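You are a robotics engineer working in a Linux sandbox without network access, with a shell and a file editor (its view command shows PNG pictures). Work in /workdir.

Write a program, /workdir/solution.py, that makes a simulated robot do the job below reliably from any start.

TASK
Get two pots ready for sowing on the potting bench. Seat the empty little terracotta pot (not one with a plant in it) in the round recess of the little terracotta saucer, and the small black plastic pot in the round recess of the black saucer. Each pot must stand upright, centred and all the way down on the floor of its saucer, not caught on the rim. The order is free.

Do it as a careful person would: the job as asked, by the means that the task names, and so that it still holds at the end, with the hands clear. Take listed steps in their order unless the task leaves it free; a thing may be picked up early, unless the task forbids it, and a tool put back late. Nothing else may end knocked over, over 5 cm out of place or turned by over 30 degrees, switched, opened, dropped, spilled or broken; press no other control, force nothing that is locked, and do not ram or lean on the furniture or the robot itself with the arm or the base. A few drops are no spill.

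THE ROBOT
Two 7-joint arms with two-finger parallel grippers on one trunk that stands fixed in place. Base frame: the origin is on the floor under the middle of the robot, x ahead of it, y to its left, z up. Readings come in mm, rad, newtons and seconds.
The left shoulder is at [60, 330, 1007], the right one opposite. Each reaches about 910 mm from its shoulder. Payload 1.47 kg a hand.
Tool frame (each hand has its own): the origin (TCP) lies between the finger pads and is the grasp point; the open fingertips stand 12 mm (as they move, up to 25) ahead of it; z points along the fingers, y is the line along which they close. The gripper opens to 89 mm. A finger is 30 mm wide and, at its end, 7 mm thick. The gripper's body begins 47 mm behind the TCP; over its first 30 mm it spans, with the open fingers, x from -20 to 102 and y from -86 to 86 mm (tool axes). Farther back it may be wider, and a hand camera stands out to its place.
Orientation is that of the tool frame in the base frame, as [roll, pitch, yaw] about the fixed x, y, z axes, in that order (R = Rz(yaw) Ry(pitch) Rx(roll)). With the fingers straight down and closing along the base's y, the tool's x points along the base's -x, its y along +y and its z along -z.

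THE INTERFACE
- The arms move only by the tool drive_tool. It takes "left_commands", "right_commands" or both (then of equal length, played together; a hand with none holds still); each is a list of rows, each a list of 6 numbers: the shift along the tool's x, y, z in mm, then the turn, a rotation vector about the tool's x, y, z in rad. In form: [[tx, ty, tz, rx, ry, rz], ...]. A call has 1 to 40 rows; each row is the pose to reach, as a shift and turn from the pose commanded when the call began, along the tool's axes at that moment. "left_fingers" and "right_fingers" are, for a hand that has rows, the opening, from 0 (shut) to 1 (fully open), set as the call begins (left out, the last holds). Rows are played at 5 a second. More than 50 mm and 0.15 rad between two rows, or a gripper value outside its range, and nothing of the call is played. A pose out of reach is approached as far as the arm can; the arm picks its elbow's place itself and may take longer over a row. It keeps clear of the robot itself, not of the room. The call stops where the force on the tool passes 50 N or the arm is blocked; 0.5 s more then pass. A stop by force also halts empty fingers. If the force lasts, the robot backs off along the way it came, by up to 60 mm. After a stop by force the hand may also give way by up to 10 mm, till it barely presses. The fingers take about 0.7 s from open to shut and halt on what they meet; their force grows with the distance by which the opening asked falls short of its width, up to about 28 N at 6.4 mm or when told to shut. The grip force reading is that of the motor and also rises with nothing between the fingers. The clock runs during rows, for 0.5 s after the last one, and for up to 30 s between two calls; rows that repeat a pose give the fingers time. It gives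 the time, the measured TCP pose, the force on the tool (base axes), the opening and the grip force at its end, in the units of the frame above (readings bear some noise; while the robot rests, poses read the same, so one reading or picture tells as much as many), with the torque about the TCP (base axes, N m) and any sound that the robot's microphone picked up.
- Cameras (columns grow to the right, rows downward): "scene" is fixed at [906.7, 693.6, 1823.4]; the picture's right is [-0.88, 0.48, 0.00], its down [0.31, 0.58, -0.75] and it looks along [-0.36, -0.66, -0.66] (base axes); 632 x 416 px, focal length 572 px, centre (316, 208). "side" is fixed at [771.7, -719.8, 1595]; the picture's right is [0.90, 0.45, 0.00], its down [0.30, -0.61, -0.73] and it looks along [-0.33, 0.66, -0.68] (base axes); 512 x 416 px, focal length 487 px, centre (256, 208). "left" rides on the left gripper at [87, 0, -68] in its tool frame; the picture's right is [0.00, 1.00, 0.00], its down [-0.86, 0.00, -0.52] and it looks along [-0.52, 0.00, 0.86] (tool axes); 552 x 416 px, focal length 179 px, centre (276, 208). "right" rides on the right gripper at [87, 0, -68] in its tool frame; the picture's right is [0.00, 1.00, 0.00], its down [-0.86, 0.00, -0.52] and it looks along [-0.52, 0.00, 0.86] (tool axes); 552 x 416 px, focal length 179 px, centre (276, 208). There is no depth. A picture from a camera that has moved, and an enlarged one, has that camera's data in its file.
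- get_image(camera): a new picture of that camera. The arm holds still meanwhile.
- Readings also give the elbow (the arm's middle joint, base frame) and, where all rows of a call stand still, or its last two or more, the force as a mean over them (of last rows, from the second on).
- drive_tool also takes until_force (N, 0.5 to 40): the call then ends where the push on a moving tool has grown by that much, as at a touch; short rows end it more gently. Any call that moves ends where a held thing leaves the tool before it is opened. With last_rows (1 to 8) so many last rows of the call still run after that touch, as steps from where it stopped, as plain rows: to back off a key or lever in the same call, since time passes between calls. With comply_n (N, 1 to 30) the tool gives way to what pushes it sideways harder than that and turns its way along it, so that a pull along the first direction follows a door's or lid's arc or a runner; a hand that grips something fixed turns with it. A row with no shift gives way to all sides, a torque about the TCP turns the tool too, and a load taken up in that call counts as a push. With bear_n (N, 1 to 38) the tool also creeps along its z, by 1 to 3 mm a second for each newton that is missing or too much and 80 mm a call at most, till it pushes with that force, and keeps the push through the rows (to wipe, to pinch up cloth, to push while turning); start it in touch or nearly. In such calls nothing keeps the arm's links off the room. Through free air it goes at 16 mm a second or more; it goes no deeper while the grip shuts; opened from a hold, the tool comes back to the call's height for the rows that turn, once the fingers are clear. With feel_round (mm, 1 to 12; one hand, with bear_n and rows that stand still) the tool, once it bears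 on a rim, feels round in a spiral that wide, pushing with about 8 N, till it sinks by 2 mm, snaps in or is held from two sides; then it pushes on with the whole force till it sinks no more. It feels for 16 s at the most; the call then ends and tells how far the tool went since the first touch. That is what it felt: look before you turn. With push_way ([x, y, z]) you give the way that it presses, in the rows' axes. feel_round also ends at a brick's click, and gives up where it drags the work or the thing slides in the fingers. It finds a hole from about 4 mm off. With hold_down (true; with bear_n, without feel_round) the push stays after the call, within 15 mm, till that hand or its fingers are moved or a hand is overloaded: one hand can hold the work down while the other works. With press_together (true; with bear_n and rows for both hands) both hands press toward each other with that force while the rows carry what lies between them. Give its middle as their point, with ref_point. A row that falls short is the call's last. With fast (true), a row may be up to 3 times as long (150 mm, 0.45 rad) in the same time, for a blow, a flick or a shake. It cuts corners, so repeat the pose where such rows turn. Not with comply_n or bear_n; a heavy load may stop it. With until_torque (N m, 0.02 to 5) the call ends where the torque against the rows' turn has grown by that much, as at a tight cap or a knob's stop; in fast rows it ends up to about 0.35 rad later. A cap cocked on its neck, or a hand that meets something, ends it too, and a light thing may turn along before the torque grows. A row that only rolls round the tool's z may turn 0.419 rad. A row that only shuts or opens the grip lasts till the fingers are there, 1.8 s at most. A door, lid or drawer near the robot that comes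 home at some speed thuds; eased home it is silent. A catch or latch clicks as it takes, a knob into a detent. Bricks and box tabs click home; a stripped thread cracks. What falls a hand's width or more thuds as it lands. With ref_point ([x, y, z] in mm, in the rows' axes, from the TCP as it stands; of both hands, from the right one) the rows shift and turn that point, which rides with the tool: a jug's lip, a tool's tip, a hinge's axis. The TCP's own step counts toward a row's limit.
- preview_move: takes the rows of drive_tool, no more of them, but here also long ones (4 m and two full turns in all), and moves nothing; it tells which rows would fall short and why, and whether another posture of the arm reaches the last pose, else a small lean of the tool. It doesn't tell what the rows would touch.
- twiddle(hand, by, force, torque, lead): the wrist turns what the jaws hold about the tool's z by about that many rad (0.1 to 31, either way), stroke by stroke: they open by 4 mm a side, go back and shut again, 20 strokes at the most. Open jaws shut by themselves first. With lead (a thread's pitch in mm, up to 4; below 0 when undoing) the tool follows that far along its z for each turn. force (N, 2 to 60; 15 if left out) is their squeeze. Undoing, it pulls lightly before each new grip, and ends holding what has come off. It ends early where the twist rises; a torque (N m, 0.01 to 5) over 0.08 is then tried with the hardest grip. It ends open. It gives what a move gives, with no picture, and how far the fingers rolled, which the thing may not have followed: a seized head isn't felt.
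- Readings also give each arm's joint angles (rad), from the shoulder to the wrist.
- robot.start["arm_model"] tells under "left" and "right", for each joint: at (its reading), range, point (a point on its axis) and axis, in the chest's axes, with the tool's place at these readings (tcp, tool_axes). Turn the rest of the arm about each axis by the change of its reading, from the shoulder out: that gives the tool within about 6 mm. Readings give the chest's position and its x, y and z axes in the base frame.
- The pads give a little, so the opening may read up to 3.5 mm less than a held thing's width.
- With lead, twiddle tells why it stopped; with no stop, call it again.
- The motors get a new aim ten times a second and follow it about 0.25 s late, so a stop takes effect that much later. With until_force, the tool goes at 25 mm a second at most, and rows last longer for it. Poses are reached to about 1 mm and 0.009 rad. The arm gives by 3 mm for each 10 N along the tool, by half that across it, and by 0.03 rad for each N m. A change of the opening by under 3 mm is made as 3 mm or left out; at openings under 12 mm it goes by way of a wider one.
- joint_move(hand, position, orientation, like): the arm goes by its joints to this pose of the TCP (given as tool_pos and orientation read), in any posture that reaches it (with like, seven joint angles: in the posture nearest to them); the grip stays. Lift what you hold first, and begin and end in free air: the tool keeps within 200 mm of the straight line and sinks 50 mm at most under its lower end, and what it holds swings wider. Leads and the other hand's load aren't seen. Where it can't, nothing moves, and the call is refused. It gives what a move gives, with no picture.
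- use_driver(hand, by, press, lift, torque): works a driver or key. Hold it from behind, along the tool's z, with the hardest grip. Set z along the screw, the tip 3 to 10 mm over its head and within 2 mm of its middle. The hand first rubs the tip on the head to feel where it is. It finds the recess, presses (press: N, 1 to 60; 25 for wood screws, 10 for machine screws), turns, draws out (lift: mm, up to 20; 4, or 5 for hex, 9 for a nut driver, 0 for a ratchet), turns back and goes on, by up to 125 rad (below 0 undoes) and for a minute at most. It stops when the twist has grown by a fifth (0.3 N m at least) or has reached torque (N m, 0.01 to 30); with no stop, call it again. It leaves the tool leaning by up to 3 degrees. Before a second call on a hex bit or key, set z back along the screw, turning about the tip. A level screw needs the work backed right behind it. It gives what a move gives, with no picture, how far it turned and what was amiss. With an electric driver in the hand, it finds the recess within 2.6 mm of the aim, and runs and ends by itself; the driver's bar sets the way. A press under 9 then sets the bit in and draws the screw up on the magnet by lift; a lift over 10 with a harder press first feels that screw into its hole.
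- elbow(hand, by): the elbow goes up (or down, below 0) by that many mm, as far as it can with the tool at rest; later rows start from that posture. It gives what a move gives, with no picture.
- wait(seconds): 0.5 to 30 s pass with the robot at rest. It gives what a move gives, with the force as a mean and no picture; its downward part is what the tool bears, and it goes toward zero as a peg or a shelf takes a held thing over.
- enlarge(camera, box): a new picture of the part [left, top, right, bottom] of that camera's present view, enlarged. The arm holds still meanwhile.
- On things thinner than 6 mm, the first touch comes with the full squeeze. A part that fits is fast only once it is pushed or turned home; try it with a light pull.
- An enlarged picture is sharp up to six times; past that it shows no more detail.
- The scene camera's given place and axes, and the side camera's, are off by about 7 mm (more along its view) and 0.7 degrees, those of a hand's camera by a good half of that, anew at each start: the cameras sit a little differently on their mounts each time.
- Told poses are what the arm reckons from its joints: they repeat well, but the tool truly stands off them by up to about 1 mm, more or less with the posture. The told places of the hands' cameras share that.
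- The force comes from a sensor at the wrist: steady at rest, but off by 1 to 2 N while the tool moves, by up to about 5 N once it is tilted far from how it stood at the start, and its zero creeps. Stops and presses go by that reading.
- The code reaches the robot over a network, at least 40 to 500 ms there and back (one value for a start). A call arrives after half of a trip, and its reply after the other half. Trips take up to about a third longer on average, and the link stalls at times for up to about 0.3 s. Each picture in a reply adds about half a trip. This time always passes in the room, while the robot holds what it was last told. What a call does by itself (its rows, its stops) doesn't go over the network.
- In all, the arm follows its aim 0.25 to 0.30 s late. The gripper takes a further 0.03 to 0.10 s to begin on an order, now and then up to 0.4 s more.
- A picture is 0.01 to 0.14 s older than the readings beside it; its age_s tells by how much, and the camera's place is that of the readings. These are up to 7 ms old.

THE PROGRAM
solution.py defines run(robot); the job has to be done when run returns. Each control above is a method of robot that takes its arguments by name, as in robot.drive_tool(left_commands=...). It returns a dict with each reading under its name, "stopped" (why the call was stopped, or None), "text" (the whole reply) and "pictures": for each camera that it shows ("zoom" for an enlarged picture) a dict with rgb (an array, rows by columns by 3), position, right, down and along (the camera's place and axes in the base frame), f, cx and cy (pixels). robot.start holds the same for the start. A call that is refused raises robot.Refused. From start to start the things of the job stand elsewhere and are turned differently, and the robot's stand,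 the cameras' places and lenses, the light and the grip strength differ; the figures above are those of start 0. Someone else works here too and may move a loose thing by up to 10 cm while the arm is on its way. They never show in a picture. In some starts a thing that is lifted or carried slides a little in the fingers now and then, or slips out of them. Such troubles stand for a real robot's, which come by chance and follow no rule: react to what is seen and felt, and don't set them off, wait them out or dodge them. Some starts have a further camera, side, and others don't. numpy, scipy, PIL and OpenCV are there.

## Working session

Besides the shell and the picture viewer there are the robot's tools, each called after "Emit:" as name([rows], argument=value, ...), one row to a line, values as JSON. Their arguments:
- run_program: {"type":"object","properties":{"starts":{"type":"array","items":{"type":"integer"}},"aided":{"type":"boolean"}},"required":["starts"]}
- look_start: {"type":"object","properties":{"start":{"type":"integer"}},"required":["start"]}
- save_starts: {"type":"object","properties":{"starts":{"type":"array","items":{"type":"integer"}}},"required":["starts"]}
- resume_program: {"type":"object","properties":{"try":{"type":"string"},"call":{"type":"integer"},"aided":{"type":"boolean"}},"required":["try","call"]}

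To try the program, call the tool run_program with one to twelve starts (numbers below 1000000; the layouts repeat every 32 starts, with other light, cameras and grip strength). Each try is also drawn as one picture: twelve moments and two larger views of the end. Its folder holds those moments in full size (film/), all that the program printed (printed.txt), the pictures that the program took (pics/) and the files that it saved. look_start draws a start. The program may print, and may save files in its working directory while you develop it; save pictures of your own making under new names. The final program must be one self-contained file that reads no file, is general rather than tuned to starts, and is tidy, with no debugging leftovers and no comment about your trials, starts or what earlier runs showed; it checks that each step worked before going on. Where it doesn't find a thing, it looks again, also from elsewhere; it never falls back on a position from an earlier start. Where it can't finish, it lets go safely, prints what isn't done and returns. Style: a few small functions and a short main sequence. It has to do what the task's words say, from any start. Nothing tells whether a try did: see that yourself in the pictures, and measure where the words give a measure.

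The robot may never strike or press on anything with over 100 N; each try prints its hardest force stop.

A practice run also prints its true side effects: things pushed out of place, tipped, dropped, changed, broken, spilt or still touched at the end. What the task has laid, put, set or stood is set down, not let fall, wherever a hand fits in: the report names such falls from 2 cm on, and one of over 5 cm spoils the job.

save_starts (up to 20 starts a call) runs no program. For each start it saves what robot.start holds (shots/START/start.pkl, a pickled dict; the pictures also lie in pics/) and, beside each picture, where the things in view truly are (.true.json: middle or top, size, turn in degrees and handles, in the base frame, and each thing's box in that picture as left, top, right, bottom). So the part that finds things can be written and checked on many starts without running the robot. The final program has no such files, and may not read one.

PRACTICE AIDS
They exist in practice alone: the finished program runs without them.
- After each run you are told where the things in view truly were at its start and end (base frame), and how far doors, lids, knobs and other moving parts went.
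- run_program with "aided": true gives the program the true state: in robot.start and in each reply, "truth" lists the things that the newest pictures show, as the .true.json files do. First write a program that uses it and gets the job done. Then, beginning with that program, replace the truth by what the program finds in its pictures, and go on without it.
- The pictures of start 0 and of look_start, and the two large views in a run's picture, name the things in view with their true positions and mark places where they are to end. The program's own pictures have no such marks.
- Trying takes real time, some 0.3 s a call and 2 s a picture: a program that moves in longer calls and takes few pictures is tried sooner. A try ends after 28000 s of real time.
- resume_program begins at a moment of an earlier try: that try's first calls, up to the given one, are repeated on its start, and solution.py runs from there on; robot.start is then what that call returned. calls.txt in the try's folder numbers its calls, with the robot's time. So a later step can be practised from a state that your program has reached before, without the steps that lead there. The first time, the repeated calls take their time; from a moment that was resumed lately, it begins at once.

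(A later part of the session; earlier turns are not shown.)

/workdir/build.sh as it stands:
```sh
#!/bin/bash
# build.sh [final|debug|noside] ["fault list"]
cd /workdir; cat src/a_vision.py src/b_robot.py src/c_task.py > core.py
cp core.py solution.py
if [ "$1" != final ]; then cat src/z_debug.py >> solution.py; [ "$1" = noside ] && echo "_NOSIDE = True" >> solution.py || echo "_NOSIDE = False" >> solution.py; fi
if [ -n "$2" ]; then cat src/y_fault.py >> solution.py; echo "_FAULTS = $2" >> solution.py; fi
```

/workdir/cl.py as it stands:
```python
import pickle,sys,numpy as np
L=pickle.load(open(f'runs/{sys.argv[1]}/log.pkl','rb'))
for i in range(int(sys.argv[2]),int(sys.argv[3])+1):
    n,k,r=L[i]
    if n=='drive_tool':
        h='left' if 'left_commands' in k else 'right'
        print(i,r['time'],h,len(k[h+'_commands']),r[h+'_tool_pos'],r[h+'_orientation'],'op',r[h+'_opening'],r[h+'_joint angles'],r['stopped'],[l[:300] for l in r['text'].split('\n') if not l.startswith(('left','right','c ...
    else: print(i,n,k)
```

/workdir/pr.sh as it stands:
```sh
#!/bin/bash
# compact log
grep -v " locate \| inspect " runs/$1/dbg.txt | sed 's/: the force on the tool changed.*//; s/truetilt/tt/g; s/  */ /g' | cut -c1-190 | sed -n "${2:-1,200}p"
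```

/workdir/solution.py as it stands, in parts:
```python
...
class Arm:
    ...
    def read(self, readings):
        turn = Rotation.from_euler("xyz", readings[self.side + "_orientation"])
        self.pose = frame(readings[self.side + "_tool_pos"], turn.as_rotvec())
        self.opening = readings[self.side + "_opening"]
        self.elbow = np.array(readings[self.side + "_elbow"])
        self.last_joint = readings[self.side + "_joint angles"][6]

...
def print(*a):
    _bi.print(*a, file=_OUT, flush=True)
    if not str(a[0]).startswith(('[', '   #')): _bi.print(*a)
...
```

Emit:
run_program(starts=[208,204,40,225,228,230,232,233,235,237,239,245], aided=true)

```text
start 208: the program ran to its end; ended at 112 s after 79 calls; force stops 0; side effects: none; picture: runs/017_start208/film.png
truly, at the start (base frame, mm): little clay pot middle [518.0, 130.0, 930.0], turned -91.0 degrees; clay saucer top [711.0, -338.0, 886.0], turned -172.0 degrees; small plastic plant pot middle [712.0, 20.0, 928.0], turned 2.0 degrees; black saucer top [553.0, -67.0, 884.0], turned -67.0 degrees; black saucer middle [553.0, -67.0, 890.0], turned -67.0 degrees; white measuring bowl middle [600.0, 340.0, 906.0], turned 0.0 degrees
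truly, at the end (base frame, mm): little clay pot middle [712.0, -337.0, 936.0], turned -132.0 degrees; clay saucer top [711.0, -338.0, 886.0], turned -172.0 degrees; small plastic plant pot middle [553.0, -66.0, 932.0], turned -11.0 degrees; black saucer top [553.0, -67.0, 884.0], turned -67.0 degrees; scrubbing brush middle [599.0, 553.0, 922.0], turned -70.0 degrees
truly, parts that move: plant food pump slides from 0 (shut) to 13 (open) mm: -0 at the start, -0 to -0 on the way, -0 at the end; left potting bench drawer slides from 0 (shut) to 385 (open) mm: 0 at the start, 0 to 0 on the way, 0 at the end
The clay pot is seated in the clay saucer.
The black pot is seated in the black saucer.

start 204: the program ran to its end; ended at 97 s after 76 calls; force stops 0; side effects: none; picture: runs/017_start204/film.png
truly, at the start (base frame, mm): little clay pot middle [766.0, -114.0, 930.0], turned -107.0 degrees; clay saucer top [550.0, -376.0, 886.0], turned -102.0 degrees; small plastic plant pot middle [786.0, -370.0, 928.0], turned -53.0 degrees; black saucer top [541.0, -211.0, 884.0], turned -118.0 degrees; little clay saucer middle [550.0, -376.0, 890.0], turned -102.0 degrees; black saucer middle [541.0, -211.0, 890.0], turned -118.0 degrees
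truly, at the end (base frame, mm): little clay pot middle [550.0, -377.0, 936.0], turned -117.0 degrees; small plastic plant pot middle [541.0, -211.0, 932.0], turned -70.0 degrees; black saucer top [541.0, -211.0, 884.0], turned -118.0 degrees; scrubbing brush middle [599.0, 553.0, 922.0], turned -70.0 degrees; little clay saucer middle [550.0, -376.0, 890.0], turned -102.0 degrees
truly, parts that move: plant food pump slides from 0 (shut) to 13 (open) mm: -0 at the start, -0 to -0 on the way, -0 at the end; right potting bench drawer slides from 0 (shut) to 385 (open) mm: 0 at the start, 0 to 0 on the way, 0 at the end; left potting bench drawer slides from 0 (shut) to 385 (open) mm: 0 at the start, 0 to 0 on the way, 0 at the end
The clay pot is seated in the clay saucer.
The black pot is seated in the black saucer.

start 40: the program ran to its end; ended at 101 s after 71 calls; force stops 0; side effects: none; picture: runs/017_start40/film.png
truly, at the start (base frame, mm): little clay pot middle [762.0, 30.0, 930.0], turned -177.0 degrees; clay saucer top [527.0, -375.0, 886.0], turned -108.0 degrees; small plastic plant pot middle [822.0, -308.0, 928.0], turned -6.0 degrees; black saucer top [832.0, -105.0, 884.0], turned 90.0 degrees; scrubbing brush middle [599.0, 553.0, 922.0], turned -70.0 degrees; little clay saucer middle [527.0, -375.0, 890.0], turned -108.0 degrees; white measuring bowl middle [600.0, 340.0, 906.0], turned 0.0 degrees
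truly, at the end (base frame, mm): little clay pot middle [528.0, -374.0, 936.0], turned -170.0 degrees; clay saucer top [527.0, -375.0, 886.0], turned -108.0 degrees; small plastic plant pot middle [832.0, -106.0, 932.0], turned -16.0 degrees; black saucer top [832.0, -105.0, 884.0], turned 90.0 degrees; little clay saucer middle [527.0, -375.0, 890.0], turned -108.0 degrees; scrubbing brush middle [599.0, 553.0, 922.0], turned -70.0 degrees
truly, parts that move: plant food pump slides from 0 (shut) to 13 (open) mm: -0 at the start, -0 to -0 on the way, -0 at the end; left potting bench drawer slides from 0 (shut) to 385 (open) mm: 0 at the start, 0 to 0 on the way, 0 at the end
The clay pot is seated in the clay saucer.
The black pot is seated in the black saucer.

start 225: the program ran to its end; ended at 93 s after 72 calls; force stops 0; side effects: none; picture: runs/017_start225/film.png
truly, at the start (base frame, mm): little clay pot middle [327.0, 443.0, 930.0], turned -4.0 degrees; clay saucer top [716.0, 273.0, 886.0], turned 33.0 degrees; small plastic plant pot middle [669.0, 536.0, 928.0], turned 24.0 degrees; black saucer top [419.0, 306.0, 884.0], turned -42.0 degrees; plant food pump middle [418.0, 842.0, 1114.0], slid to -0.0 (shut 0.0, open 13.0); white measuring bowl middle [149.0, 700.0, 906.0], turned 45.0 degrees; red cup of grit middle [226.0, 891.0, 935.0], turned 45.0 degrees; black saucer middle [419.0, 306.0, 890.0], turned -42.0 degrees; yellow bowl of vinegar middle [381.0, 706.0, 910.0], turned 45.0 degrees; liquid plant food middle [430.0, 854.0, 985.0], turned 45.0 degrees; scrubbing brush middle [-3.0, 850.0, 922.0], turned -25.0 degrees; little clay saucer middle [716.0, 273.0, 890.0], turned 33.0 degrees; left potting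 bench drawer middle [281.0, 695.0, 741.0], slid to 0.0 (shut 0.0, open 385.0)
truly, at the end (base frame, mm): little clay pot middle [716.0, 273.0, 936.0], turned -123.0 degrees; clay saucer top [716.0, 273.0, 886.0], turned 33.0 degrees; small plastic plant pot middle [420.0, 307.0, 932.0], turned -66.0 degrees; black saucer top [419.0, 306.0, 884.0], turned -42.0 degrees; plant food pump middle [418.0, 842.0, 1114.0], slid to -0.0 (shut 0.0, open 13.0); yellow bowl of vinegar middle [381.0, 706.0, 910.0], turned 45.0 degrees; black saucer middle [419.0, 306.0, 890.0], turned -42.0 degrees; white measuring bowl middle [149.0, 700.0, 906.0], turned 45.0 degrees; funnel middle [579.0, 677.0, 942.0], turned -45.0 degrees; liquid plant food middle [430.0, 854.0, 985.0], turned 45.0 degrees
truly, parts that move: plant food pump slides from 0 (shut) to 13 (open) mm: -0 at the start, -0 to -0 on the way, -0 at the end; left potting bench drawer slides from 0 (shut) to 385 (open) mm: 0 at the start, 0 to 0 on the way, 0 at the end; right potting bench drawer slides from 0 (shut) to 385 (open) mm: 0 at the start, 0 to 0 on the way, 0 at the end
The clay pot is seated in the clay saucer.
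The black pot is seated in the black saucer.

start 228: the program ran to its end; ended at 149 s after 115 calls; force stops 0; side effects: none; picture: runs/017_start228/film.png
truly, at the start (base frame, mm): little clay pot middle [686.0, 90.0, 930.0], turned -51.0 degrees; clay saucer top [591.0, -221.0, 886.0], turned -77.0 degrees; small plastic plant pot middle [778.0, -282.0, 928.0], turned 122.0 degrees; black saucer top [826.0, -69.0, 884.0], turned -179.0 degrees; scrubbing brush middle [599.0, 553.0, 922.0], turned -70.0 degrees; little clay saucer middle [591.0, -221.0, 890.0], turned -77.0 degrees; white measuring bowl middle [600.0, 340.0, 906.0], turned 0.0 degrees
truly, at the end (base frame, mm): little clay pot middle [592.0, -221.0, 936.0], turned -81.0 degrees; clay saucer top [591.0, -221.0, 886.0], turned -77.0 degrees; small plastic plant pot middle [826.0, -70.0, 932.0], turned 131.0 degrees; black saucer top [826.0, -69.0, 884.0], turned -179.0 degrees; scrubbing brush middle [599.0, 553.0, 922.0], turned -70.0 degrees
truly, parts that move: left potting bench drawer slides from 0 (shut) to 385 (open) mm: 0 at the start, 0 to 0 on the way, 0 at the end; plant food pump slides from 0 (shut) to 13 (open) mm: -0 at the start, -0 to -0 on the way, -0 at the end; right potting bench drawer slides from 0 (shut) to 385 (open) mm: 0 at the start, 0 to 0 on the way, 0 at the end
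Looking again: the place for the clay pot is out of this arm's reach
The clay pot is seated in the clay saucer.
The black pot is seated in the black saucer.

start 230: the program ran to its end; ended at 144 s after 91 calls; force stops 0; side effects: none; picture: runs/017_start230/film.png
truly, at the start (base frame, mm): little clay pot middle [608.0, 113.0, 930.0], turned -101.0 degrees; clay saucer top [700.0, -352.0, 886.0], turned 178.0 degrees; small plastic plant pot middle [538.0, -295.0, 928.0], turned 145.0 degrees; black saucer top [701.0, -197.0, 884.0], turned -94.0 degrees; white measuring bowl middle [600.0, 290.0, 906.0], turned 0.0 degrees; black saucer middle [701.0, -197.0, 890.0], turned -94.0 degrees
truly, at the end (base frame, mm): little clay pot middle [700.0, -350.0, 936.0], turned -129.0 degrees; clay saucer top [700.0, -352.0, 886.0], turned 178.0 degrees; small plastic plant pot middle [702.0, -197.0, 932.0], turned 128.0 degrees; black saucer top [701.0, -197.0, 884.0], turned -94.0 degrees; scrubbing brush middle [599.0, 503.0, 922.0], turned -70.0 degrees
truly, parts that move: left potting bench drawer slides from 0 (shut) to 385 (open) mm: 0 at the start, 0 to 0 on the way, 0 at the end; plant food pump slides from 0 (shut) to 13 (open) mm: -0 at the start, -0 to -0 on the way, -0 at the end
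Looking again: the clay pot is not in front of the fingers
The clay pot is seated in the clay saucer.
The black pot is seated in the black saucer.

start 232: the program ran to its end; ended at 129 s after 75 calls; force stops 0; side effects: none; picture: runs/017_start232/film.png
truly, at the start (base frame, mm): little clay pot middle [762.0, 30.0, 930.0], turned -177.0 degrees; clay saucer top [527.0, -375.0, 886.0], turned -108.0 degrees; small plastic plant pot middle [822.0, -308.0, 928.0], turned -6.0 degrees; black saucer top [832.0, -105.0, 884.0], turned 90.0 degrees; little clay saucer middle [527.0, -375.0, 890.0], turned -108.0 degrees; scrubbing brush middle [599.0, 553.0, 922.0], turned -70.0 degrees; white measuring bowl middle [600.0, 340.0, 906.0], turned 0.0 degrees
truly, at the end (base frame, mm): little clay pot middle [527.0, -375.0, 936.0], turned -153.0 degrees; clay saucer top [527.0, -375.0, 886.0], turned -108.0 degrees; small plastic plant pot middle [834.0, -105.0, 932.0], turned 14.0 degrees; black saucer top [832.0, -105.0, 884.0], turned 90.0 degrees; little clay saucer middle [527.0, -375.0, 890.0], turned -108.0 degrees; scrubbing brush middle [599.0, 553.0, 922.0], turned -70.0 degrees
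truly, parts that move: plant food pump slides from 0 (shut) to 13 (open) mm: -0 at the start, -0 to -0 on the way, -0 at the end; left potting bench drawer slides from 0 (shut) to 385 (open) mm: 0 at the start, 0 to 0 on the way, 0 at the end
The clay pot is seated in the clay saucer.
The black pot is seated in the black saucer.

start 233: the program ran to its end; ended at 83 s after 71 calls; force stops 0; side effects: none; picture: runs/017_start233/film.png
truly, at the start (base frame, mm): little clay pot middle [532.0, 234.0, 930.0], turned 75.0 degrees; clay saucer top [779.0, -301.0, 886.0], turned 49.0 degrees; small plastic plant pot middle [717.0, -27.0, 928.0], turned 20.0 degrees; black saucer top [528.0, 4.0, 884.0], turned 9.0 degrees; scrubbing brush middle [599.0, 603.0, 922.0], turned -70.0 degrees; black saucer middle [528.0, 4.0, 890.0], turned 9.0 degrees; white measuring bowl middle [600.0, 390.0, 906.0], turned 0.0 degrees
truly, at the end (base frame, mm): little clay pot middle [779.0, -300.0, 936.0], turned 45.0 degrees; clay saucer top [779.0, -301.0, 886.0], turned 49.0 degrees; small plastic plant pot middle [528.0, 4.0, 932.0], turned 36.0 degrees; black saucer top [528.0, 4.0, 884.0], turned 9.0 degrees; scrubbing brush middle [599.0, 603.0, 922.0], turned -70.0 degrees; white measuring bowl middle [600.0, 390.0, 906.0], turned 0.0 degrees
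truly, parts that move: right potting bench drawer slides from 0 (shut) to 385 (open) mm: 0 at the start, 0 to 0 on the way, 0 at the end; left potting bench drawer slides from 0 (shut) to 385 (open) mm: 0 at the start, 0 to 0 on the way, 0 at the end
The clay pot is seated in the clay saucer.
The black pot is seated in the black saucer.

start 235: the program ran to its end; ended at 106 s after 72 calls; force stops 0; side effects: none; picture: runs/017_start235/film.png
truly, at the start (base frame, mm): little clay pot middle [568.0, 153.0, 930.0], turned -112.0 degrees; clay saucer top [636.0, -346.0, 886.0], turned 1.0 degrees; small plastic plant pot middle [700.0, -185.0, 928.0], turned 174.0 degrees; black saucer top [694.0, -47.0, 884.0], turned 14.0 degrees; little clay saucer middle [636.0, -346.0, 890.0], turned 1.0 degrees
truly, at the end (base frame, mm): little clay pot middle [636.0, -346.0, 936.0], turned 158.0 degrees; clay saucer top [636.0, -346.0, 886.0], turned 1.0 degrees; small plastic plant pot middle [694.0, -48.0, 932.0], turned -173.0 degrees; black saucer top [694.0, -47.0, 884.0], turned 14.0 degrees
truly, parts that move: right potting bench drawer slides from 0 (shut) to 385 (open) mm: 0 at the start, 0 to 0 on the way, 0 at the end; left potting bench drawer slides from 0 (shut) to 385 (open) mm: 0 at the start, 0 to 0 on the way, 0 at the end; plant food pump slides from 0 (shut) to 13 (open) mm: -0 at the start, -0 to -0 on the way, -0 at the end
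The clay pot is seated in the clay saucer.
The black pot is seated in the black saucer.

start 237: the program ran to its end; ended at 113 s after 72 calls; force stops 0; side effects: none; picture: runs/017_start237/film.png
truly, at the start (base frame, mm): little clay pot middle [548.0, 604.0, 930.0], turned -159.0 degrees; clay saucer top [593.0, 353.0, 886.0], turned -13.0 degrees; small plastic plant pot middle [819.0, 416.0, 928.0], turned 64.0 degrees; black saucer top [354.0, 403.0, 884.0], turned -123.0 degrees; black saucer middle [354.0, 403.0, 890.0], turned -123.0 degrees; yellow bowl of vinegar middle [462.0, 787.0, 910.0], turned 45.0 degrees; little clay saucer middle [593.0, 353.0, 890.0], turned -13.0 degrees; white measuring bowl middle [149.0, 700.0, 906.0], turned 45.0 degrees; left potting bench drawer middle [281.0, 695.0, 741.0], slid to 0.0 (shut 0.0, open 385.0); funnel middle [660.0, 759.0, 942.0], turned -45.0 degrees; plant food pump middle [499.0, 923.0, 1114.0], slid to -0.0 (shut 0.0, open 13.0); red cup of grit middle [226.0, 891.0, 935.0], turned 45.0 degrees
truly, at the end (base frame, mm): little clay pot middle [594.0, 353.0, 936.0], turned 170.0 degrees; clay saucer top [593.0, 353.0, 886.0], turned -13.0 degrees; small plastic plant pot middle [354.0, 403.0, 932.0], turned 147.0 degrees; black saucer top [354.0, 403.0, 884.0], turned -123.0 degrees; black saucer middle [354.0, 403.0, 890.0], turned -123.0 degrees; white measuring bowl middle [149.0, 700.0, 906.0], turned 45.0 degrees; yellow bowl of vinegar middle [462.0, 787.0, 910.0], turned 45.0 degrees
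truly, parts that move: left potting bench drawer slides from 0 (shut) to 385 (open) mm: 0 at the start, 0 to 0 on the way, 0 at the end; plant food pump slides from 0 (shut) to 13 (open) mm: -0 at the start, -0 to -0 on the way, -0 at the end; right potting bench drawer slides from 0 (shut) to 385 (open) mm: 0 at the start, 0 to 0 on the way, 0 at the end
The clay pot is seated in the clay saucer.
The black pot is seated in the black saucer.

start 239: the program ran to its end; ended at 103 s after 72 calls; force stops 0; side effects: none; picture: runs/017_start239/film.png
truly, at the start (base frame, mm): little clay pot middle [594.0, 167.0, 930.0], turned -22.0 degrees; clay saucer top [560.0, -279.0, 886.0], turned -61.0 degrees; small plastic plant pot middle [758.0, -287.0, 928.0], turned -75.0 degrees; black saucer top [609.0, -100.0, 884.0], turned 116.0 degrees; little clay saucer middle [560.0, -279.0, 890.0], turned -61.0 degrees; black saucer middle [609.0, -100.0, 890.0], turned 116.0 degrees; white measuring bowl middle [600.0, 340.0, 906.0], turned 0.0 degrees
truly, at the end (base frame, mm): little clay pot middle [560.0, -279.0, 936.0], turned -64.0 degrees; clay saucer top [560.0, -279.0, 886.0], turned -61.0 degrees; small plastic plant pot middle [609.0, -101.0, 932.0], turned -61.0 degrees; black saucer top [609.0, -100.0, 884.0], turned 116.0 degrees; scrubbing brush middle [599.0, 553.0, 922.0], turned -70.0 degrees
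truly, parts that move: right potting bench drawer slides from 0 (shut) to 385 (open) mm: 0 at the start, 0 to 0 on the way, 0 at the end
The clay pot is seated in the clay saucer.
The black pot is seated in the black saucer.

start 245: the program ran to its end; ended at 114 s after 76 calls; force stops 0; side effects: none; picture: runs/017_start245/film.png
truly, at the start (base frame, mm): little clay pot middle [561.0, 195.0, 930.0], turned -162.0 degrees; clay saucer top [540.0, -295.0, 886.0], turned 73.0 degrees; small plastic plant pot middle [739.0, -229.0, 928.0], turned -108.0 degrees; black saucer top [636.0, -19.0, 884.0], turned -160.0 degrees; little clay saucer middle [540.0, -295.0, 890.0], turned 73.0 degrees; black saucer middle [636.0, -19.0, 890.0], turned -160.0 degrees; white measuring bowl middle [600.0, 340.0, 906.0], turned 0.0 degrees
truly, at the end (base frame, mm): little clay pot middle [540.0, -295.0, 936.0], turned 154.0 degrees; clay saucer top [540.0, -295.0, 886.0], turned 73.0 degrees; small plastic plant pot middle [636.0, -20.0, 932.0], turned -65.0 degrees; black saucer top [636.0, -19.0, 884.0], turned -160.0 degrees; scrubbing brush middle [599.0, 553.0, 922.0], turned -70.0 degrees; little clay saucer middle [540.0, -295.0, 890.0], turned 73.0 degrees
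truly, parts that move: left potting bench drawer slides from 0 (shut) to 385 (open) mm: 0 at the start, 0 to 0 on the way, 0 at the end; plant food pump slides from 0 (shut) to 13 (open) mm: -0 at the start, -0 to -0 on the way, -0 at the end
The clay pot is seated in the clay saucer.
The black pot is seated in the black saucer.
```

```bash
cd /workdir && ./pr.sh 017_start228 | cut -c1-200; grep inspect runs/017_start228/dbg.txt; python cl.py 017_start228 10 32 | grep -v "get_image\|enlarge" | cut -c1-200; echo; grep -B2 -A1 "Looking again" runs/017_start230/dbg.txt | cut -c1-160
```

```text
[0] make_plan clay pot right direct True cost 2.6 posture [617.6 -1.5] pitch 0
[5] make_plan clay pot left direct True cost 3.3 posture [522.7 -1.3] pitch -14
[11] is_seated clay pot False off [115.8 403.3 -6.2]
[13] measure clay pot [708.6 173.8 879.6] tilt 0.2 ERR [ 0.6 -0.4 0.1] tt 0 0.99
[15] measure clay pot [708.4 173.5 879.8] tilt 0.2 ERR [ 0.4 -0.7 0.3] tt 0 0.99
 #17 36.4 left n4 [664.4, 198.5, 973.8] F[-0.1, 0.0, 0.0] op11.6 
[21] measure clay pot [712.4 175.4 917.3] tilt 2.8 ERR [ 0.4 -1.3 -0.3] tt 3 1.00
Looking again: the place for the clay pot is out of this arm's reach
[25] measure clay pot [712.4 175.7 917.1] tilt 2.8 ERR [ 1.4 -1. -0.5] tt 3 1.00
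[29] measure clay pot [647.2 190.5 916.2] tilt 0.3 ERR [ 1. -1.3 -0.3] tt 1 1.00
 #31 48.2 left n15 [599.6, 200.1, 974.8] F[0.1, -0.1, -2.2] op11.6 stopped in row 9 (left hand)
[40] make_plan clay pot left direct True cost 3.8 posture [449.6 -1.4] pitch -29
[44] is_seated clay pot False off [ 54.2 421.8 -6.1]
[46] measure clay pot [647.9 191.6 879.5] tilt 0.2 ERR [ 0.8 -0.4 -0. ] tt 0 0.99
[48] measure clay pot [647.6 191.8 879.5] tilt 0.3 ERR [ 0.4 -0.3 0. ] tt 0 0.99
 #50 76.0 left n4 [603.1, 218.6, 973.2] F[-0.4, -0.4, 0.0] op12.7 
[54] measure clay pot [652.8 194.7 918.7] tilt 4.2 ERR [ 0.7 -1.4 0. ] tt 4 1.00
[58] measure clay pot [ 593.7 -230. 917.6] tilt 0.1 ERR [ 0.7 -1.1 0.1] tt 0 1.00 | clay saucer [ 591.9 -222.7 880. ] tilt 0.0 ERR [ 0.9 -1.7 -0. ] tt 0 0.99
[62] measure clay pot [ 591.4 -222.9 916.3] tilt 0.1 ERR [ 0.4 -1. -0.2] tt 0 1.00 | clay saucer [ 591.6 -222.7 880. ] tilt 0.0 ERR [ 0.6 -1.7 0. ] tt 0 1.00
[66] measure clay pot [ 591. -222.1 894.8] tilt 0.1 ERR [ 0.1 -1.2 0.3] tt 0 1.00 | clay saucer [ 591.7 -222.5 880. ] tilt 0.0 ERR [ 0.7 -1.5 -0. ] tt 0 1.00
 #68 93.4 left n15 [586.9, -174.6, 980.2] F[0.2, -0.5, -1.8] op12.7 stopped in row 9 (left hand)
[73] measure clay pot [ 592.7 -222.6 886. ] tilt 0.2 ERR [ 0.7 -1.8 0.5] tt 0 1.00 | clay saucer [ 591.8 -222.7 880. ] tilt 0.0 ERR [ 0.8 -1.7 0. ] tt 0 0.98
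[73] is_seated clay pot True off [ 0.9 0.1 -0. ]
[73] make_plan black pot right direct True cost 6.2 posture [510.8 1. ] pitch 40
[78] is_seated black pot False off [ -46.5 -211.3 -3.9]
[80] measure black pot [ 776. -284.6 880.5] tilt 0.0 ERR [-2. -2.6 0.5] tt 0 0.74
[82] measure black pot [ 776.1 -283.9 880.3] tilt 0.1 ERR [-1.9 -2. 0.3] tt 0 0.73
 #84 119.1 right n4 [746.7, -324.1, 965.0] F[-0.1, -0.2, 0.5] op10.8 
[88] measure black pot [ 783.4 -281.4 922.2] tilt 7.8 ERR [-2. -2.9 0.8] tt 8 0.98
[92] measure black pot [822.2 -72.8 914.4] tilt 0.4 ERR [-1. -2.9 0.4] tt 1 0.97 | black saucer [824.7 -72.1 880.1] tilt 0.0 ERR [-1.3 -3.1 0.1] tt 0 1.00
[96] measure black pot [825.4 -72.6 892.8] tilt 0.3 ERR [-1.7 -3.3 0.8] tt 0 0.97 | black saucer [824.7 -73. 880.1] tilt 0.0 ERR [-1.3 -4. 0.1] tt 0 1.00
 #98 132.7 right n15 [804.2, -112.1, 972.5] F[0.1, -0.3, 1.0] op10.4 stopped in row 8 (right hand)
[103] measure black pot [824.6 -73.3 884.2] tilt 0.1 ERR [-1.4 -3.3 0.2] tt 0 0.97 | black saucer [824.4 -72.6 880. ] tilt 0.0 ERR [-1.6 -3.6 0. ] tt 0 0.99
[103] is_seated black pot True off [ 0.2 -0.7 0.2]
[113] measure clay pot [ 590.2 -224.4 885.9] tilt 0.2 ERR [-1.8 -3.6 0.4] tt 0 1.00 | clay saucer [ 589.4 -224.6 880. ] tilt 0.0 ERR [-1.6 -3.6 0. ] tt 0 1.00
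[113] is_seated clay pot True off [ 0.9 0.2 -0.1]
[115] measure black pot [825. -75.1 884. ] tilt 0.1 ERR [-1.1 -5.2 0. ] tt 0 0.97 | black saucer [824.8 -74.3 880. ] tilt 0.0 ERR [-1.2 -5.3 -0. ] tt 0 1.00
[115] is_seated black pot True off [ 0.2 -0.8 0. ]
The clay pot is seated in the clay saucer.
The black pot is seated in the black saucer.
[21] inspect True rim in tool [ 4.6 49.3  0.8]
[25] inspect True rim in tool [ 4.5 49.1  0.8]
[29] inspect True rim in tool [ 4.7 48.8  0.7]
[54] inspect True rim in tool [ 5.5 48.   1.5]
[58] inspect True rim in tool [ 6.4 48.7  1.5]
[62] inspect True rim in tool [ 6.2 48.5  1.6]
[66] inspect True rim in tool [ 6.5 48.3  1.4]
[88] inspect True rim in tool [ 10.3 -43.9  -4.8]
[92] inspect True rim in tool [  9.3 -44.1  -3.3]
[96] inspect True rim in tool [  9.3 -43.7  -3.7]
12 29.9 left 7 [664.3, 198.9, 1016.9] [2.963, -0.251, 1.107] op 44.5 [-0.26, 0.379, 0.667, 1.559, -0.511, 1.114, 1.623] None []
14 32.9 left 8 [663.6, 198.3, 974.0] [2.97, -0.25, 1.101] op 44.5 [-0.251, 0.405, 0.641, 1.641, -0.543, 1.019, 1.658] None []
16 34.5 left 4 [664.7, 198.7, 974.3] [2.971, -0.249, 1.093] op 44.5 [-0.253, 0.407, 0.641, 1.639, -0.543, 1.016, 1.648] None []
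17 36.4 left 4 [664.4, 198.5, 973.8] [2.974, -0.251, 1.084] op 11.6 [-0.253, 0.407, 0.641, 1.641, -0.543, 1.016, 1.639] None []
18 38.4 left 7 [664.1, 198.6, 1009.9] [2.976, -0.25, 1.082] op 11.6 [-0.246, 0.382, 0.648, 1.567, -0.504, 1.101, 1.599] None []
22 40.0 left 1 [664.2, 198.8, 1009.8] [2.976, -0.25, 1.082] op 11.6 [-0.246, 0.382, 0.648, 1.567, -0.504, 1.101, 1.599] None []
26 42.8 left 7 [598.9, 198.8, 1011.0] [3.021, -0.25, 1.34] op 11.6 [-0.223, 0.223, 0.627, 1.721, -0.426, 1.187, 1.862] None []
30 45.8 left 7 [599.7, 199.7, 980.7] [3.023, -0.25, 1.341] op 11.6 [-0.218, 0.244, 0.611, 1.78, -0.45, 1.114, 1.89] None []
31 48.2 left 15 [599.6, 200.1, 974.8] [3.019, -0.25, 1.341] op 11.6 [-0.216, 0.246, 0.607, 1.796, -0.456, 1.096, 1.897] stopped in row 9 (left hand): the force on the tool changed by as much as was as
32 50.1 left 4 [599.7, 200.0, 974.8] [3.028, -0.255, 1.338] op 44.5 [-0.211, 0.253, 0.607, 1.785, -0.463, 1.11, 1.899] None []

[6] is_seated clay pot False off [-93.6 470.1  -6.1]
[8] measure clay pot [608.9 113.  879.9] tilt 0.0 ERR [ 64.9 -51.    0.4] truetilt 0 0.05
Looking again: the clay pot is not in front of the fingers
[17] locate clay pot near [608 113] -> None [0.0, 0.0, 0.0, 0.0]
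```

```bash
cd /workdir && rm -rf src_bak4 && cp -r src src_bak4 && ./build.sh final && awk 'length>120' solution.py; wc -l solution.py; grep -n "truth\|open(\|pickle\|DEBUG\|print(" solution.py; python - <<'E'
import ast,re
s=open('/workdir/solution.py').read(); t=ast.parse(s)
names=[]
for n in t.body:
    if isinstance(n,(ast.Import,ast.ImportFrom)): names+=[a.asname or a.name for a in n.names]
    elif isinstance(n,(ast.FunctionDef,ast.ClassDef)):
        names.append(n.name)
        if isinstance(n,ast.ClassDef): names+=[m.name for m in n.body if isinstance(m,ast.FunctionDef) and m.name!='__init__']
    elif isinstance(n,ast.Assign): names+=[x.id for x in n.targets if isinstance(x,ast.Name)]
print('unused',[n for n in names if len(re.findall(r'\b'+n+r'\b',s))<2])
E
md5sum solution.py
```

```text
940 solution.py
583:        print(f"The {shape.name} was not found.")
933:            print("Looking again:", trouble)
940:        print(f"The {pot.name} is {'NOT ' if pot in todo else ''}seated in the {saucer.name}.")
unused []
2d1b5cf189e3ee924b8ef28052901347  solution.py
```

Emit:
run_program(starts=[22,23,24,25,26,27,28,29,30,31], aided=false)

```text
start 22: the program ran to its end; ended at 102 s after 71 calls; force stops 0; side effects: none; picture: runs/018_start22/film.png
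truly, at the start (base frame, mm): little clay pot middle [577.0, 135.0, 930.0], turned 95.0 degrees; clay saucer top [715.0, -129.0, 886.0], turned -176.0 degrees; small plastic plant pot middle [787.0, -376.0, 928.0], turned -70.0 degrees; black saucer top [547.0, -190.0, 884.0], turned -146.0 degrees; scrubbing brush middle [599.0, 553.0, 922.0], turned -70.0 degrees; white measuring bowl middle [600.0, 340.0, 906.0], turned 0.0 degrees; black saucer middle [547.0, -190.0, 890.0], turned -146.0 degrees
truly, at the end (base frame, mm): little clay pot middle [714.0, -129.0, 936.0], turned 64.0 degrees; clay saucer top [715.0, -129.0, 886.0], turned -176.0 degrees; small plastic plant pot middle [546.0, -190.0, 932.0], turned -85.0 degrees; black saucer top [547.0, -190.0, 884.0], turned -146.0 degrees; scrubbing brush middle [599.0, 553.0, 922.0], turned -70.0 degrees
truly, parts that move: left potting bench drawer slides from 0 (shut) to 385 (open) mm: 0 at the start, 0 to 0 on the way, 0 at the end; plant food pump slides from 0 (shut) to 13 (open) mm: -0 at the start, -0 to -0 on the way, -0 at the end
The clay pot is seated in the clay saucer.
The black pot is seated in the black saucer.

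start 23: the program ran to its end; ended at 94 s after 84 calls; force stops 0; side effects: none; picture: runs/018_start23/film.png
truly, at the start (base frame, mm): little clay pot middle [666.0, 120.0, 930.0], turned -79.0 degrees; clay saucer top [611.0, -326.0, 886.0], turned -37.0 degrees; small plastic plant pot middle [834.0, -273.0, 928.0], turned 10.0 degrees; black saucer top [646.0, -49.0, 884.0], turned 6.0 degrees; little clay saucer middle [611.0, -326.0, 890.0], turned -37.0 degrees; scrubbing brush middle [649.0, 553.0, 922.0], turned -70.0 degrees; white measuring bowl middle [650.0, 340.0, 906.0], turned 0.0 degrees; black saucer middle [646.0, -49.0, 890.0], turned 6.0 degrees
truly, at the end (base frame, mm): little clay pot middle [611.0, -325.0, 936.0], turned -76.0 degrees; clay saucer top [611.0, -326.0, 886.0], turned -37.0 degrees; small plastic plant pot middle [646.0, -49.0, 932.0], turned 62.0 degrees; black saucer top [646.0, -49.0, 884.0], turned 6.0 degrees; scrubbing brush middle [649.0, 553.0, 922.0], turned -70.0 degrees
truly, parts that move: left potting bench drawer slides from 0 (shut) to 385 (open) mm: 0 at the start, 0 to 0 on the way, 0 at the end; plant food pump slides from 0 (shut) to 13 (open) mm: -0 at the start, -0 to -0 on the way, -0 at the end; right potting bench drawer slides from 0 (shut) to 385 (open) mm: 0 at the start, 0 to 0 on the way, 0 at the end
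The clay pot is seated in the clay saucer.
The black pot is seated in the black saucer.

start 24: the program ran to its end; ended at 96 s after 71 calls; force stops 0; side effects: none; picture: runs/018_start24/film.png
truly, at the start (base frame, mm): little clay pot middle [642.0, 162.0, 930.0], turned -69.0 degrees; clay saucer top [819.0, -153.0, 886.0], turned 153.0 degrees; small plastic plant pot middle [841.0, -338.0, 928.0], turned 60.0 degrees; black saucer top [599.0, -127.0, 884.0], turned -27.0 degrees; scrubbing brush middle [649.0, 553.0, 922.0], turned -70.0 degrees; black saucer middle [599.0, -127.0, 890.0], turned -27.0 degrees; white measuring bowl middle [650.0, 340.0, 906.0], turned 0.0 degrees
truly, at the end (base frame, mm): little clay pot middle [819.0, -154.0, 936.0], turned -87.0 degrees; clay saucer top [819.0, -153.0, 886.0], turned 153.0 degrees; small plastic plant pot middle [600.0, -127.0, 932.0], turned 54.0 degrees; black saucer top [599.0, -127.0, 884.0], turned -27.0 degrees; scrubbing brush middle [649.0, 553.0, 922.0], turned -70.0 degrees
truly, parts that move: right potting bench drawer slides from 0 (shut) to 385 (open) mm: 0 at the start, 0 to 0 on the way, 0 at the end; left potting bench drawer slides from 0 (shut) to 385 (open) mm: 0 at the start, 0 to 0 on the way, 0 at the end; plant food pump slides from 0 (shut) to 13 (open) mm: -0 at the start, -0 to -0 on the way, -0 at the end
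The clay pot is seated in the clay saucer.
The black pot is seated in the black saucer.

start 25: the program ran to its end; ended at 126 s after 71 calls; force stops 0; side effects: none; picture: runs/018_start25/film.png
truly, at the start (base frame, mm): little clay pot middle [607.0, 122.0, 930.0], turned 60.0 degrees; clay saucer top [629.0, -418.0, 886.0], turned 94.0 degrees; small plastic plant pot middle [787.0, -282.0, 928.0], turned -45.0 degrees; black saucer top [524.0, -51.0, 884.0], turned -120.0 degrees; scrubbing brush middle [599.0, 503.0, 922.0], turned -70.0 degrees; white measuring bowl middle [600.0, 290.0, 906.0], turned 0.0 degrees; black saucer middle [524.0, -51.0, 890.0], turned -120.0 degrees
truly, at the end (base frame, mm): little clay pot middle [630.0, -419.0, 936.0], turned -1.0 degrees; clay saucer top [629.0, -418.0, 886.0], turned 94.0 degrees; small plastic plant pot middle [524.0, -52.0, 932.0], turned -44.0 degrees; black saucer top [524.0, -51.0, 884.0], turned -120.0 degrees; scrubbing brush middle [599.0, 503.0, 922.0], turned -70.0 degrees
truly, parts that move: left potting bench drawer slides from 0 (shut) to 385 (open) mm: 0 at the start, 0 to 0 on the way, 0 at the end; plant food pump slides from 0 (shut) to 13 (open) mm: -0 at the start, -0 to -0 on the way, -0 at the end
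The clay pot is seated in the clay saucer.
The black pot is seated in the black saucer.

start 26: the program ran to its end; ended at 103 s after 73 calls; force stops 0; side effects: none; picture: runs/018_start26/film.png
truly, at the start (base frame, mm): little clay pot middle [632.0, 210.0, 930.0], turned -92.0 degrees; clay saucer top [526.0, -190.0, 886.0], turned 161.0 degrees; small plastic plant pot middle [807.0, -240.0, 928.0], turned -3.0 degrees; black saucer top [674.0, -69.0, 884.0], turned 92.0 degrees; scrubbing brush middle [599.0, 553.0, 922.0], turned -70.0 degrees; little clay saucer middle [526.0, -190.0, 890.0], turned 161.0 degrees; black saucer middle [674.0, -69.0, 890.0], turned 92.0 degrees; white measuring bowl middle [600.0, 340.0, 906.0], turned 0.0 degrees; red cup of grit middle [790.0, 420.0, 935.0], turned 0.0 degrees
truly, at the end (base frame, mm): little clay pot middle [526.0, -190.0, 936.0], turned -136.0 degrees; clay saucer top [526.0, -190.0, 886.0], turned 162.0 degrees; small plastic plant pot middle [674.0, -70.0, 932.0], turned 52.0 degrees; black saucer top [674.0, -69.0, 884.0], turned 92.0 degrees; scrubbing brush middle [599.0, 553.0, 922.0], turned -70.0 degrees
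truly, parts that move: left potting bench drawer slides from 0 (shut) to 385 (open) mm: 0 at the start, 0 to 0 on the way, 0 at the end; plant food pump slides from 0 (shut) to 13 (open) mm: -0 at the start, -0 to -0 on the way, -0 at the end; right potting bench drawer slides from 0 (shut) to 385 (open) mm: 0 at the start, 0 to 0 on the way, 0 at the end
The clay pot is seated in the clay saucer.
The black pot is seated in the black saucer.

start 27: the program ran to its end; ended at 89 s after 76 calls; force stops 0; side effects: none; picture: runs/018_start27/film.png
truly, at the start (base frame, mm): little clay pot middle [569.0, 162.0, 930.0], turned -177.0 degrees; clay saucer top [564.0, -346.0, 886.0], turned -154.0 degrees; small plastic plant pot middle [762.0, -214.0, 928.0], turned 155.0 degrees; black saucer top [640.0, -14.0, 884.0], turned 128.0 degrees; little clay saucer middle [564.0, -346.0, 890.0], turned -154.0 degrees; scrubbing brush middle [599.0, 553.0, 922.0], turned -70.0 degrees; black saucer middle [640.0, -14.0, 890.0], turned 128.0 degrees; white measuring bowl middle [600.0, 340.0, 906.0], turned 0.0 degrees
truly, at the end (base frame, mm): little clay pot middle [565.0, -346.0, 936.0], turned 138.0 degrees; clay saucer top [564.0, -346.0, 886.0], turned -154.0 degrees; small plastic plant pot middle [640.0, -14.0, 932.0], turned 170.0 degrees; black saucer top [640.0, -14.0, 884.0], turned 128.0 degrees; scrubbing brush middle [599.0, 553.0, 922.0], turned -70.0 degrees; little clay saucer middle [564.0, -346.0, 890.0], turned -154.0 degrees
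truly, parts that move: left potting bench drawer slides from 0 (shut) to 385 (open) mm: 0 at the start, 0 to 0 on the way, 0 at the end; plant food pump slides from 0 (shut) to 13 (open) mm: -0 at the start, -0 to -0 on the way, -0 at the end
The clay pot is seated in the clay saucer.
The black pot is seated in the black saucer.

start 28: the program ran to its end; ended at 101 s after 71 calls; force stops 0; side effects: none; picture: runs/018_start28/film.png
truly, at the start (base frame, mm): little clay pot middle [590.0, 117.0, 930.0], turned 73.0 degrees; clay saucer top [554.0, -339.0, 886.0], turned 122.0 degrees; small plastic plant pot middle [714.0, -251.0, 928.0], turned -77.0 degrees; black saucer top [523.0, -125.0, 884.0], turned 87.0 degrees; scrubbing brush middle [599.0, 553.0, 922.0], turned -70.0 degrees; white measuring bowl middle [600.0, 340.0, 906.0], turned 0.0 degrees; black saucer middle [523.0, -125.0, 890.0], turned 87.0 degrees; little clay saucer middle [554.0, -339.0, 890.0], turned 122.0 degrees; red cup of grit middle [790.0, 420.0, 935.0], turned 0.0 degrees
truly, at the end (base frame, mm): little clay pot middle [554.0, -338.0, 936.0], turned 27.0 degrees; small plastic plant pot middle [523.0, -123.0, 932.0], turned -31.0 degrees; black saucer top [523.0, -125.0, 884.0], turned 87.0 degrees; scrubbing brush middle [599.0, 553.0, 922.0], turned -70.0 degrees; little clay saucer middle [554.0, -339.0, 890.0], turned 122.0 degrees
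truly, parts that move: right potting bench drawer slides from 0 (shut) to 385 (open) mm: 0 at the start, 0 to 0 on the way, 0 at the end; plant food pump slides from 0 (shut) to 13 (open) mm: -0 at the start, -0 to -0 on the way, -0 at the end; left potting bench drawer slides from 0 (shut) to 385 (open) mm: 0 at the start, 0 to 0 on the way, 0 at the end
The clay pot is seated in the clay saucer.
The black pot is seated in the black saucer.

start 29: the program ran to its end; ended at 91 s after 72 calls; force stops 0; side effects: none; picture: runs/018_start29/film.png
truly, at the start (base frame, mm): little clay pot middle [739.0, -20.0, 930.0], turned -180.0 degrees; clay saucer top [528.0, -319.0, 886.0], turned 41.0 degrees; small plastic plant pot middle [744.0, -206.0, 928.0], turned 23.0 degrees; black saucer top [535.0, -82.0, 884.0], turned -68.0 degrees; black saucer middle [535.0, -82.0, 890.0], turned -68.0 degrees; little clay saucer middle [528.0, -319.0, 890.0], turned 41.0 degrees; white measuring bowl middle [600.0, 340.0, 906.0], turned 0.0 degrees
truly, at the end (base frame, mm): little clay pot middle [528.0, -319.0, 936.0], turned 135.0 degrees; clay saucer top [528.0, -319.0, 886.0], turned 41.0 degrees; small plastic plant pot middle [535.0, -82.0, 932.0], turned 24.0 degrees; black saucer top [535.0, -82.0, 884.0], turned -68.0 degrees; scrubbing brush middle [599.0, 553.0, 922.0], turned -70.0 degrees; little clay saucer middle [528.0, -319.0, 890.0], turned 41.0 degrees
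truly, parts that move: right potting bench drawer slides from 0 (shut) to 385 (open) mm: 0 at the start, 0 to 0 on the way, 0 at the end; left potting bench drawer slides from 0 (shut) to 385 (open) mm: 0 at the start, 0 to 0 on the way, 0 at the end
The clay pot is seated in the clay saucer.
The black pot is seated in the black saucer.

start 30: the program ran to its end; ended at 107 s after 79 calls; force stops 0; side effects: none; picture: runs/018_start30/film.png
truly, at the start (base frame, mm): little clay pot middle [563.0, 66.0, 930.0], turned 177.0 degrees; clay saucer top [524.0, -324.0, 886.0], turned -93.0 degrees; small plastic plant pot middle [728.0, -297.0, 928.0], turned 139.0 degrees; black saucer top [560.0, -167.0, 884.0], turned -147.0 degrees; scrubbing brush middle [599.0, 553.0, 922.0], turned -70.0 degrees; little clay saucer middle [524.0, -324.0, 890.0], turned -93.0 degrees; white measuring bowl middle [600.0, 340.0, 906.0], turned 0.0 degrees; black saucer middle [560.0, -167.0, 890.0], turned -147.0 degrees; red cup of grit middle [790.0, 420.0, 935.0], turned 0.0 degrees
truly, at the end (base frame, mm): little clay pot middle [525.0, -323.0, 936.0], turned 93.0 degrees; clay saucer top [524.0, -324.0, 886.0], turned -92.0 degrees; small plastic plant pot middle [560.0, -167.0, 932.0], turned 154.0 degrees; black saucer top [560.0, -167.0, 884.0], turned -147.0 degrees; scrubbing brush middle [599.0, 553.0, 922.0], turned -70.0 degrees; little clay saucer middle [524.0, -324.0, 890.0], turned -92.0 degrees
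truly, parts that move: right potting bench drawer slides from 0 (shut) to 385 (open) mm: 0 at the start, 0 to 0 on the way, 0 at the end; left potting bench drawer slides from 0 (shut) to 385 (open) mm: 0 at the start, 0 to 0 on the way, 0 at the end; plant food pump slides from 0 (shut) to 13 (open) mm: -0 at the start, -0 to -0 on the way, -0 at the end
The clay pot is seated in the clay saucer.
The black pot is seated in the black saucer.

start 31: the program ran to its end; ended at 123 s after 79 calls; force stops 0; side effects: none; picture: runs/018_start31/film.png
truly, at the start (base frame, mm): little clay pot middle [709.0, 96.0, 930.0], turned -122.0 degrees; clay saucer top [671.0, -378.0, 886.0], turned -140.0 degrees; small plastic plant pot middle [822.0, -257.0, 928.0], turned 2.0 degrees; black saucer top [568.0, -153.0, 884.0], turned 92.0 degrees; scrubbing brush middle [599.0, 553.0, 922.0], turned -70.0 degrees; white measuring bowl middle [600.0, 340.0, 906.0], turned 0.0 degrees; black saucer middle [568.0, -153.0, 890.0], turned 92.0 degrees; red cup of grit middle [790.0, 420.0, 935.0], turned 0.0 degrees
truly, at the end (base frame, mm): little clay pot middle [671.0, -378.0, 936.0], turned 159.0 degrees; clay saucer top [671.0, -378.0, 886.0], turned -140.0 degrees; small plastic plant pot middle [569.0, -153.0, 932.0], turned 25.0 degrees; black saucer top [568.0, -153.0, 884.0], turned 92.0 degrees; scrubbing brush middle [599.0, 553.0, 922.0], turned -70.0 degrees
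truly, parts that move: right potting bench drawer slides from 0 (shut) to 385 (open) mm: 0 at the start, 0 to 0 on the way, 0 at the end; left potting bench drawer slides from 0 (shut) to 385 (open) mm: 0 at the start, 0 to 0 on the way, 0 at the end; plant food pump slides from 0 (shut) to 13 (open) mm: -0 at the start, -0 to -0 on the way, -0 at the end
The clay pot is seated in the clay saucer.
The black pot is seated in the black saucer.
```

View /workdir/runs/018_start31/film.png

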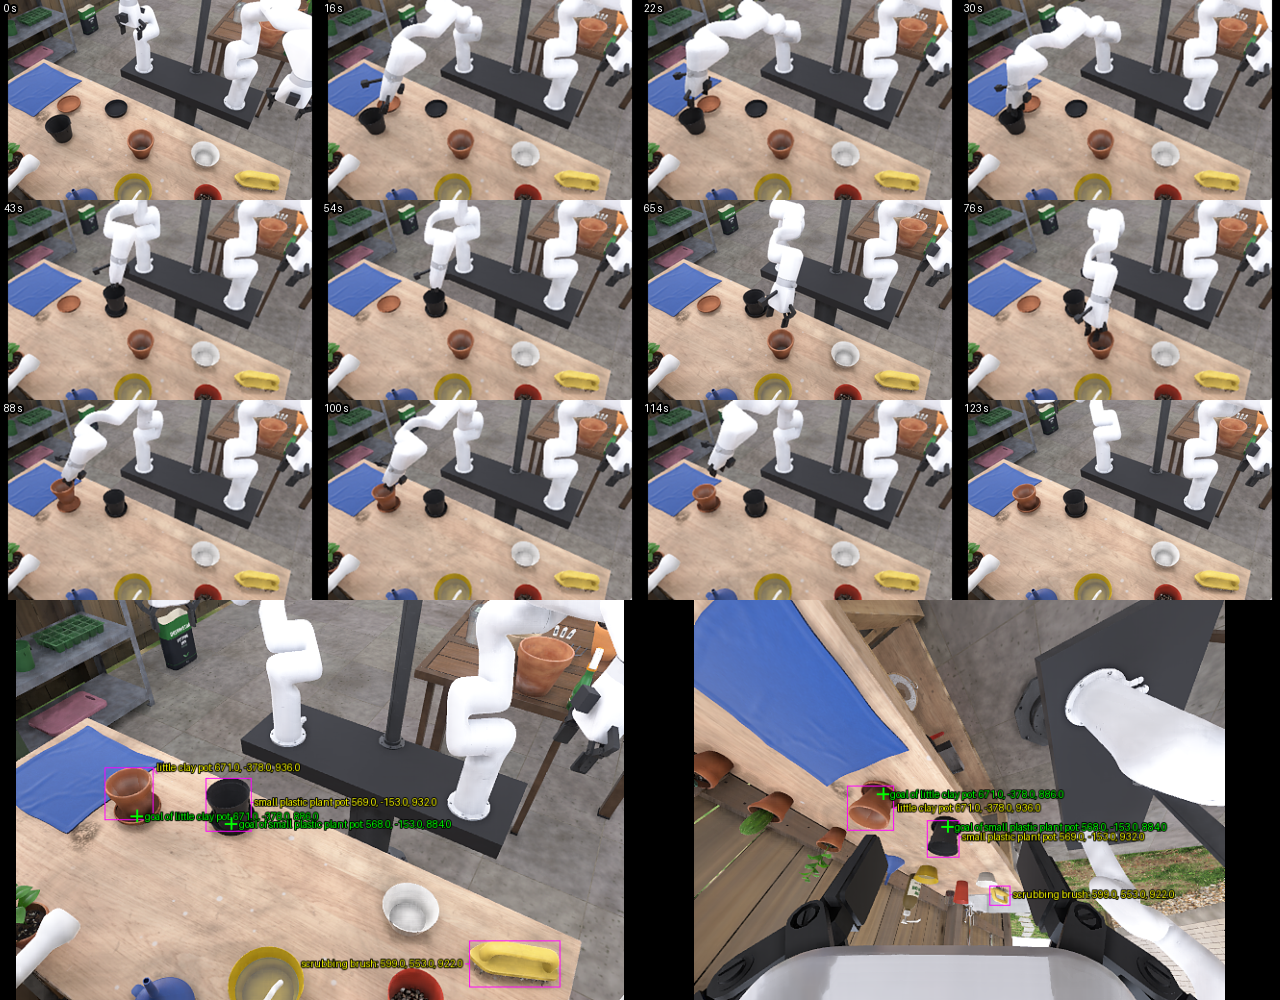

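```bash
cd /workdir && ls runs/018_start23 runs/018_start23/film; head -30 runs/018_start23/calls.txt | cut -c1-200; for s in 22 23 24 25 26 27 28 29 30 31; do echo -n "$s: "; cat runs/018_start$s/printed.txt | tr '\n' '|'; echo; done; md5sum solution.py
```

```text
runs/018_start23:
calls.txt
film
film.png
pics
printed.txt
solution.py

runs/018_start23/film:
00_0s.png
01_12s.png
02_17s.png
03_29s.png
04_44s.png
05_50s.png
06_55s.png
07_68s.png
08_83s.png
09_89s.png
10_89s.png
11_94s.png
1 7.3 s drive_tool
2 11.5 s drive_tool
3 11.5 s get_image
4 11.7 s get_image
5 11.8 s get_image
6 14.4 s drive_tool
7 14.5 s get_image
8 17.2 s drive_tool
9 17.3 s get_image
10 18.8 s drive_tool
11 20.6 s drive_tool
12 22.6 s drive_tool
13 22.7 s get_image
14 22.8 s enlarge
15 22.9 s enlarge
16 29.3 s drive_tool
17 29.3 s get_image
18 29.5 s enlarge
19 29.6 s enlarge
20 31.6 s drive_tool
21 31.7 s get_image
22 31.8 s enlarge
23 31.9 s enlarge
24 33.5 s drive_tool
25 35.9 s drive_tool
26 37.7 s drive_tool
27 39.9 s drive_tool
28 40.0 s get_image
29 40.1 s enlarge
30 40.2 s enlarge
22: The clay pot is seated in the clay saucer.|The black pot is seated in the black saucer.|
23: The clay pot is seated in the clay saucer.|The black pot is seated in the black saucer.|
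24: The clay pot is seated in the clay saucer.|The black pot is seated in the black saucer.|
25: The clay pot is seated in the clay saucer.|The black pot is seated in the black saucer.|
26: The clay pot is seated in the clay saucer.|The black pot is seated in the black saucer.|
27: The clay pot is seated in the clay saucer.|The black pot is seated in the black saucer.|
28: The clay pot is seated in the clay saucer.|The black pot is seated in the black saucer.|
29: The clay pot is seated in the clay saucer.|The black pot is seated in the black saucer.|
30: The clay pot is seated in the clay saucer.|The black pot is seated in the black saucer.|
31: The clay pot is seated in the clay saucer.|The black pot is seated in the black saucer.|
2d1b5cf189e3ee924b8ef28052901347  solution.py
```

```bash
cd /workdir && cat > endmont.py <<'E'
import glob,sys,numpy as np
from PIL import Image,ImageDraw
tiles=[]
for d in sorted(glob.glob(f'runs/{sys.argv[1]}_*')):
    z=sorted(glob.glob(d+'/pics/*zoom*.png'))[-4:]
    for f in (z[1],z[3]):
        im=Image.open(f).convert('RGB').resize((240,240)); ImageDraw.Draw(im).text((3,3),d.split('start')[1],fill=(0,255,0)); tiles.append(np.array(im))
while len(tiles)%6: tiles.append(tiles[0]*0)
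Image.fromarray(np.vstack([np.hstack(tiles[i:i+6]) for i in range(0,len(tiles),6)])).save('v/a.png')
E
python endmont.py 018
```

```text
(no output)
```

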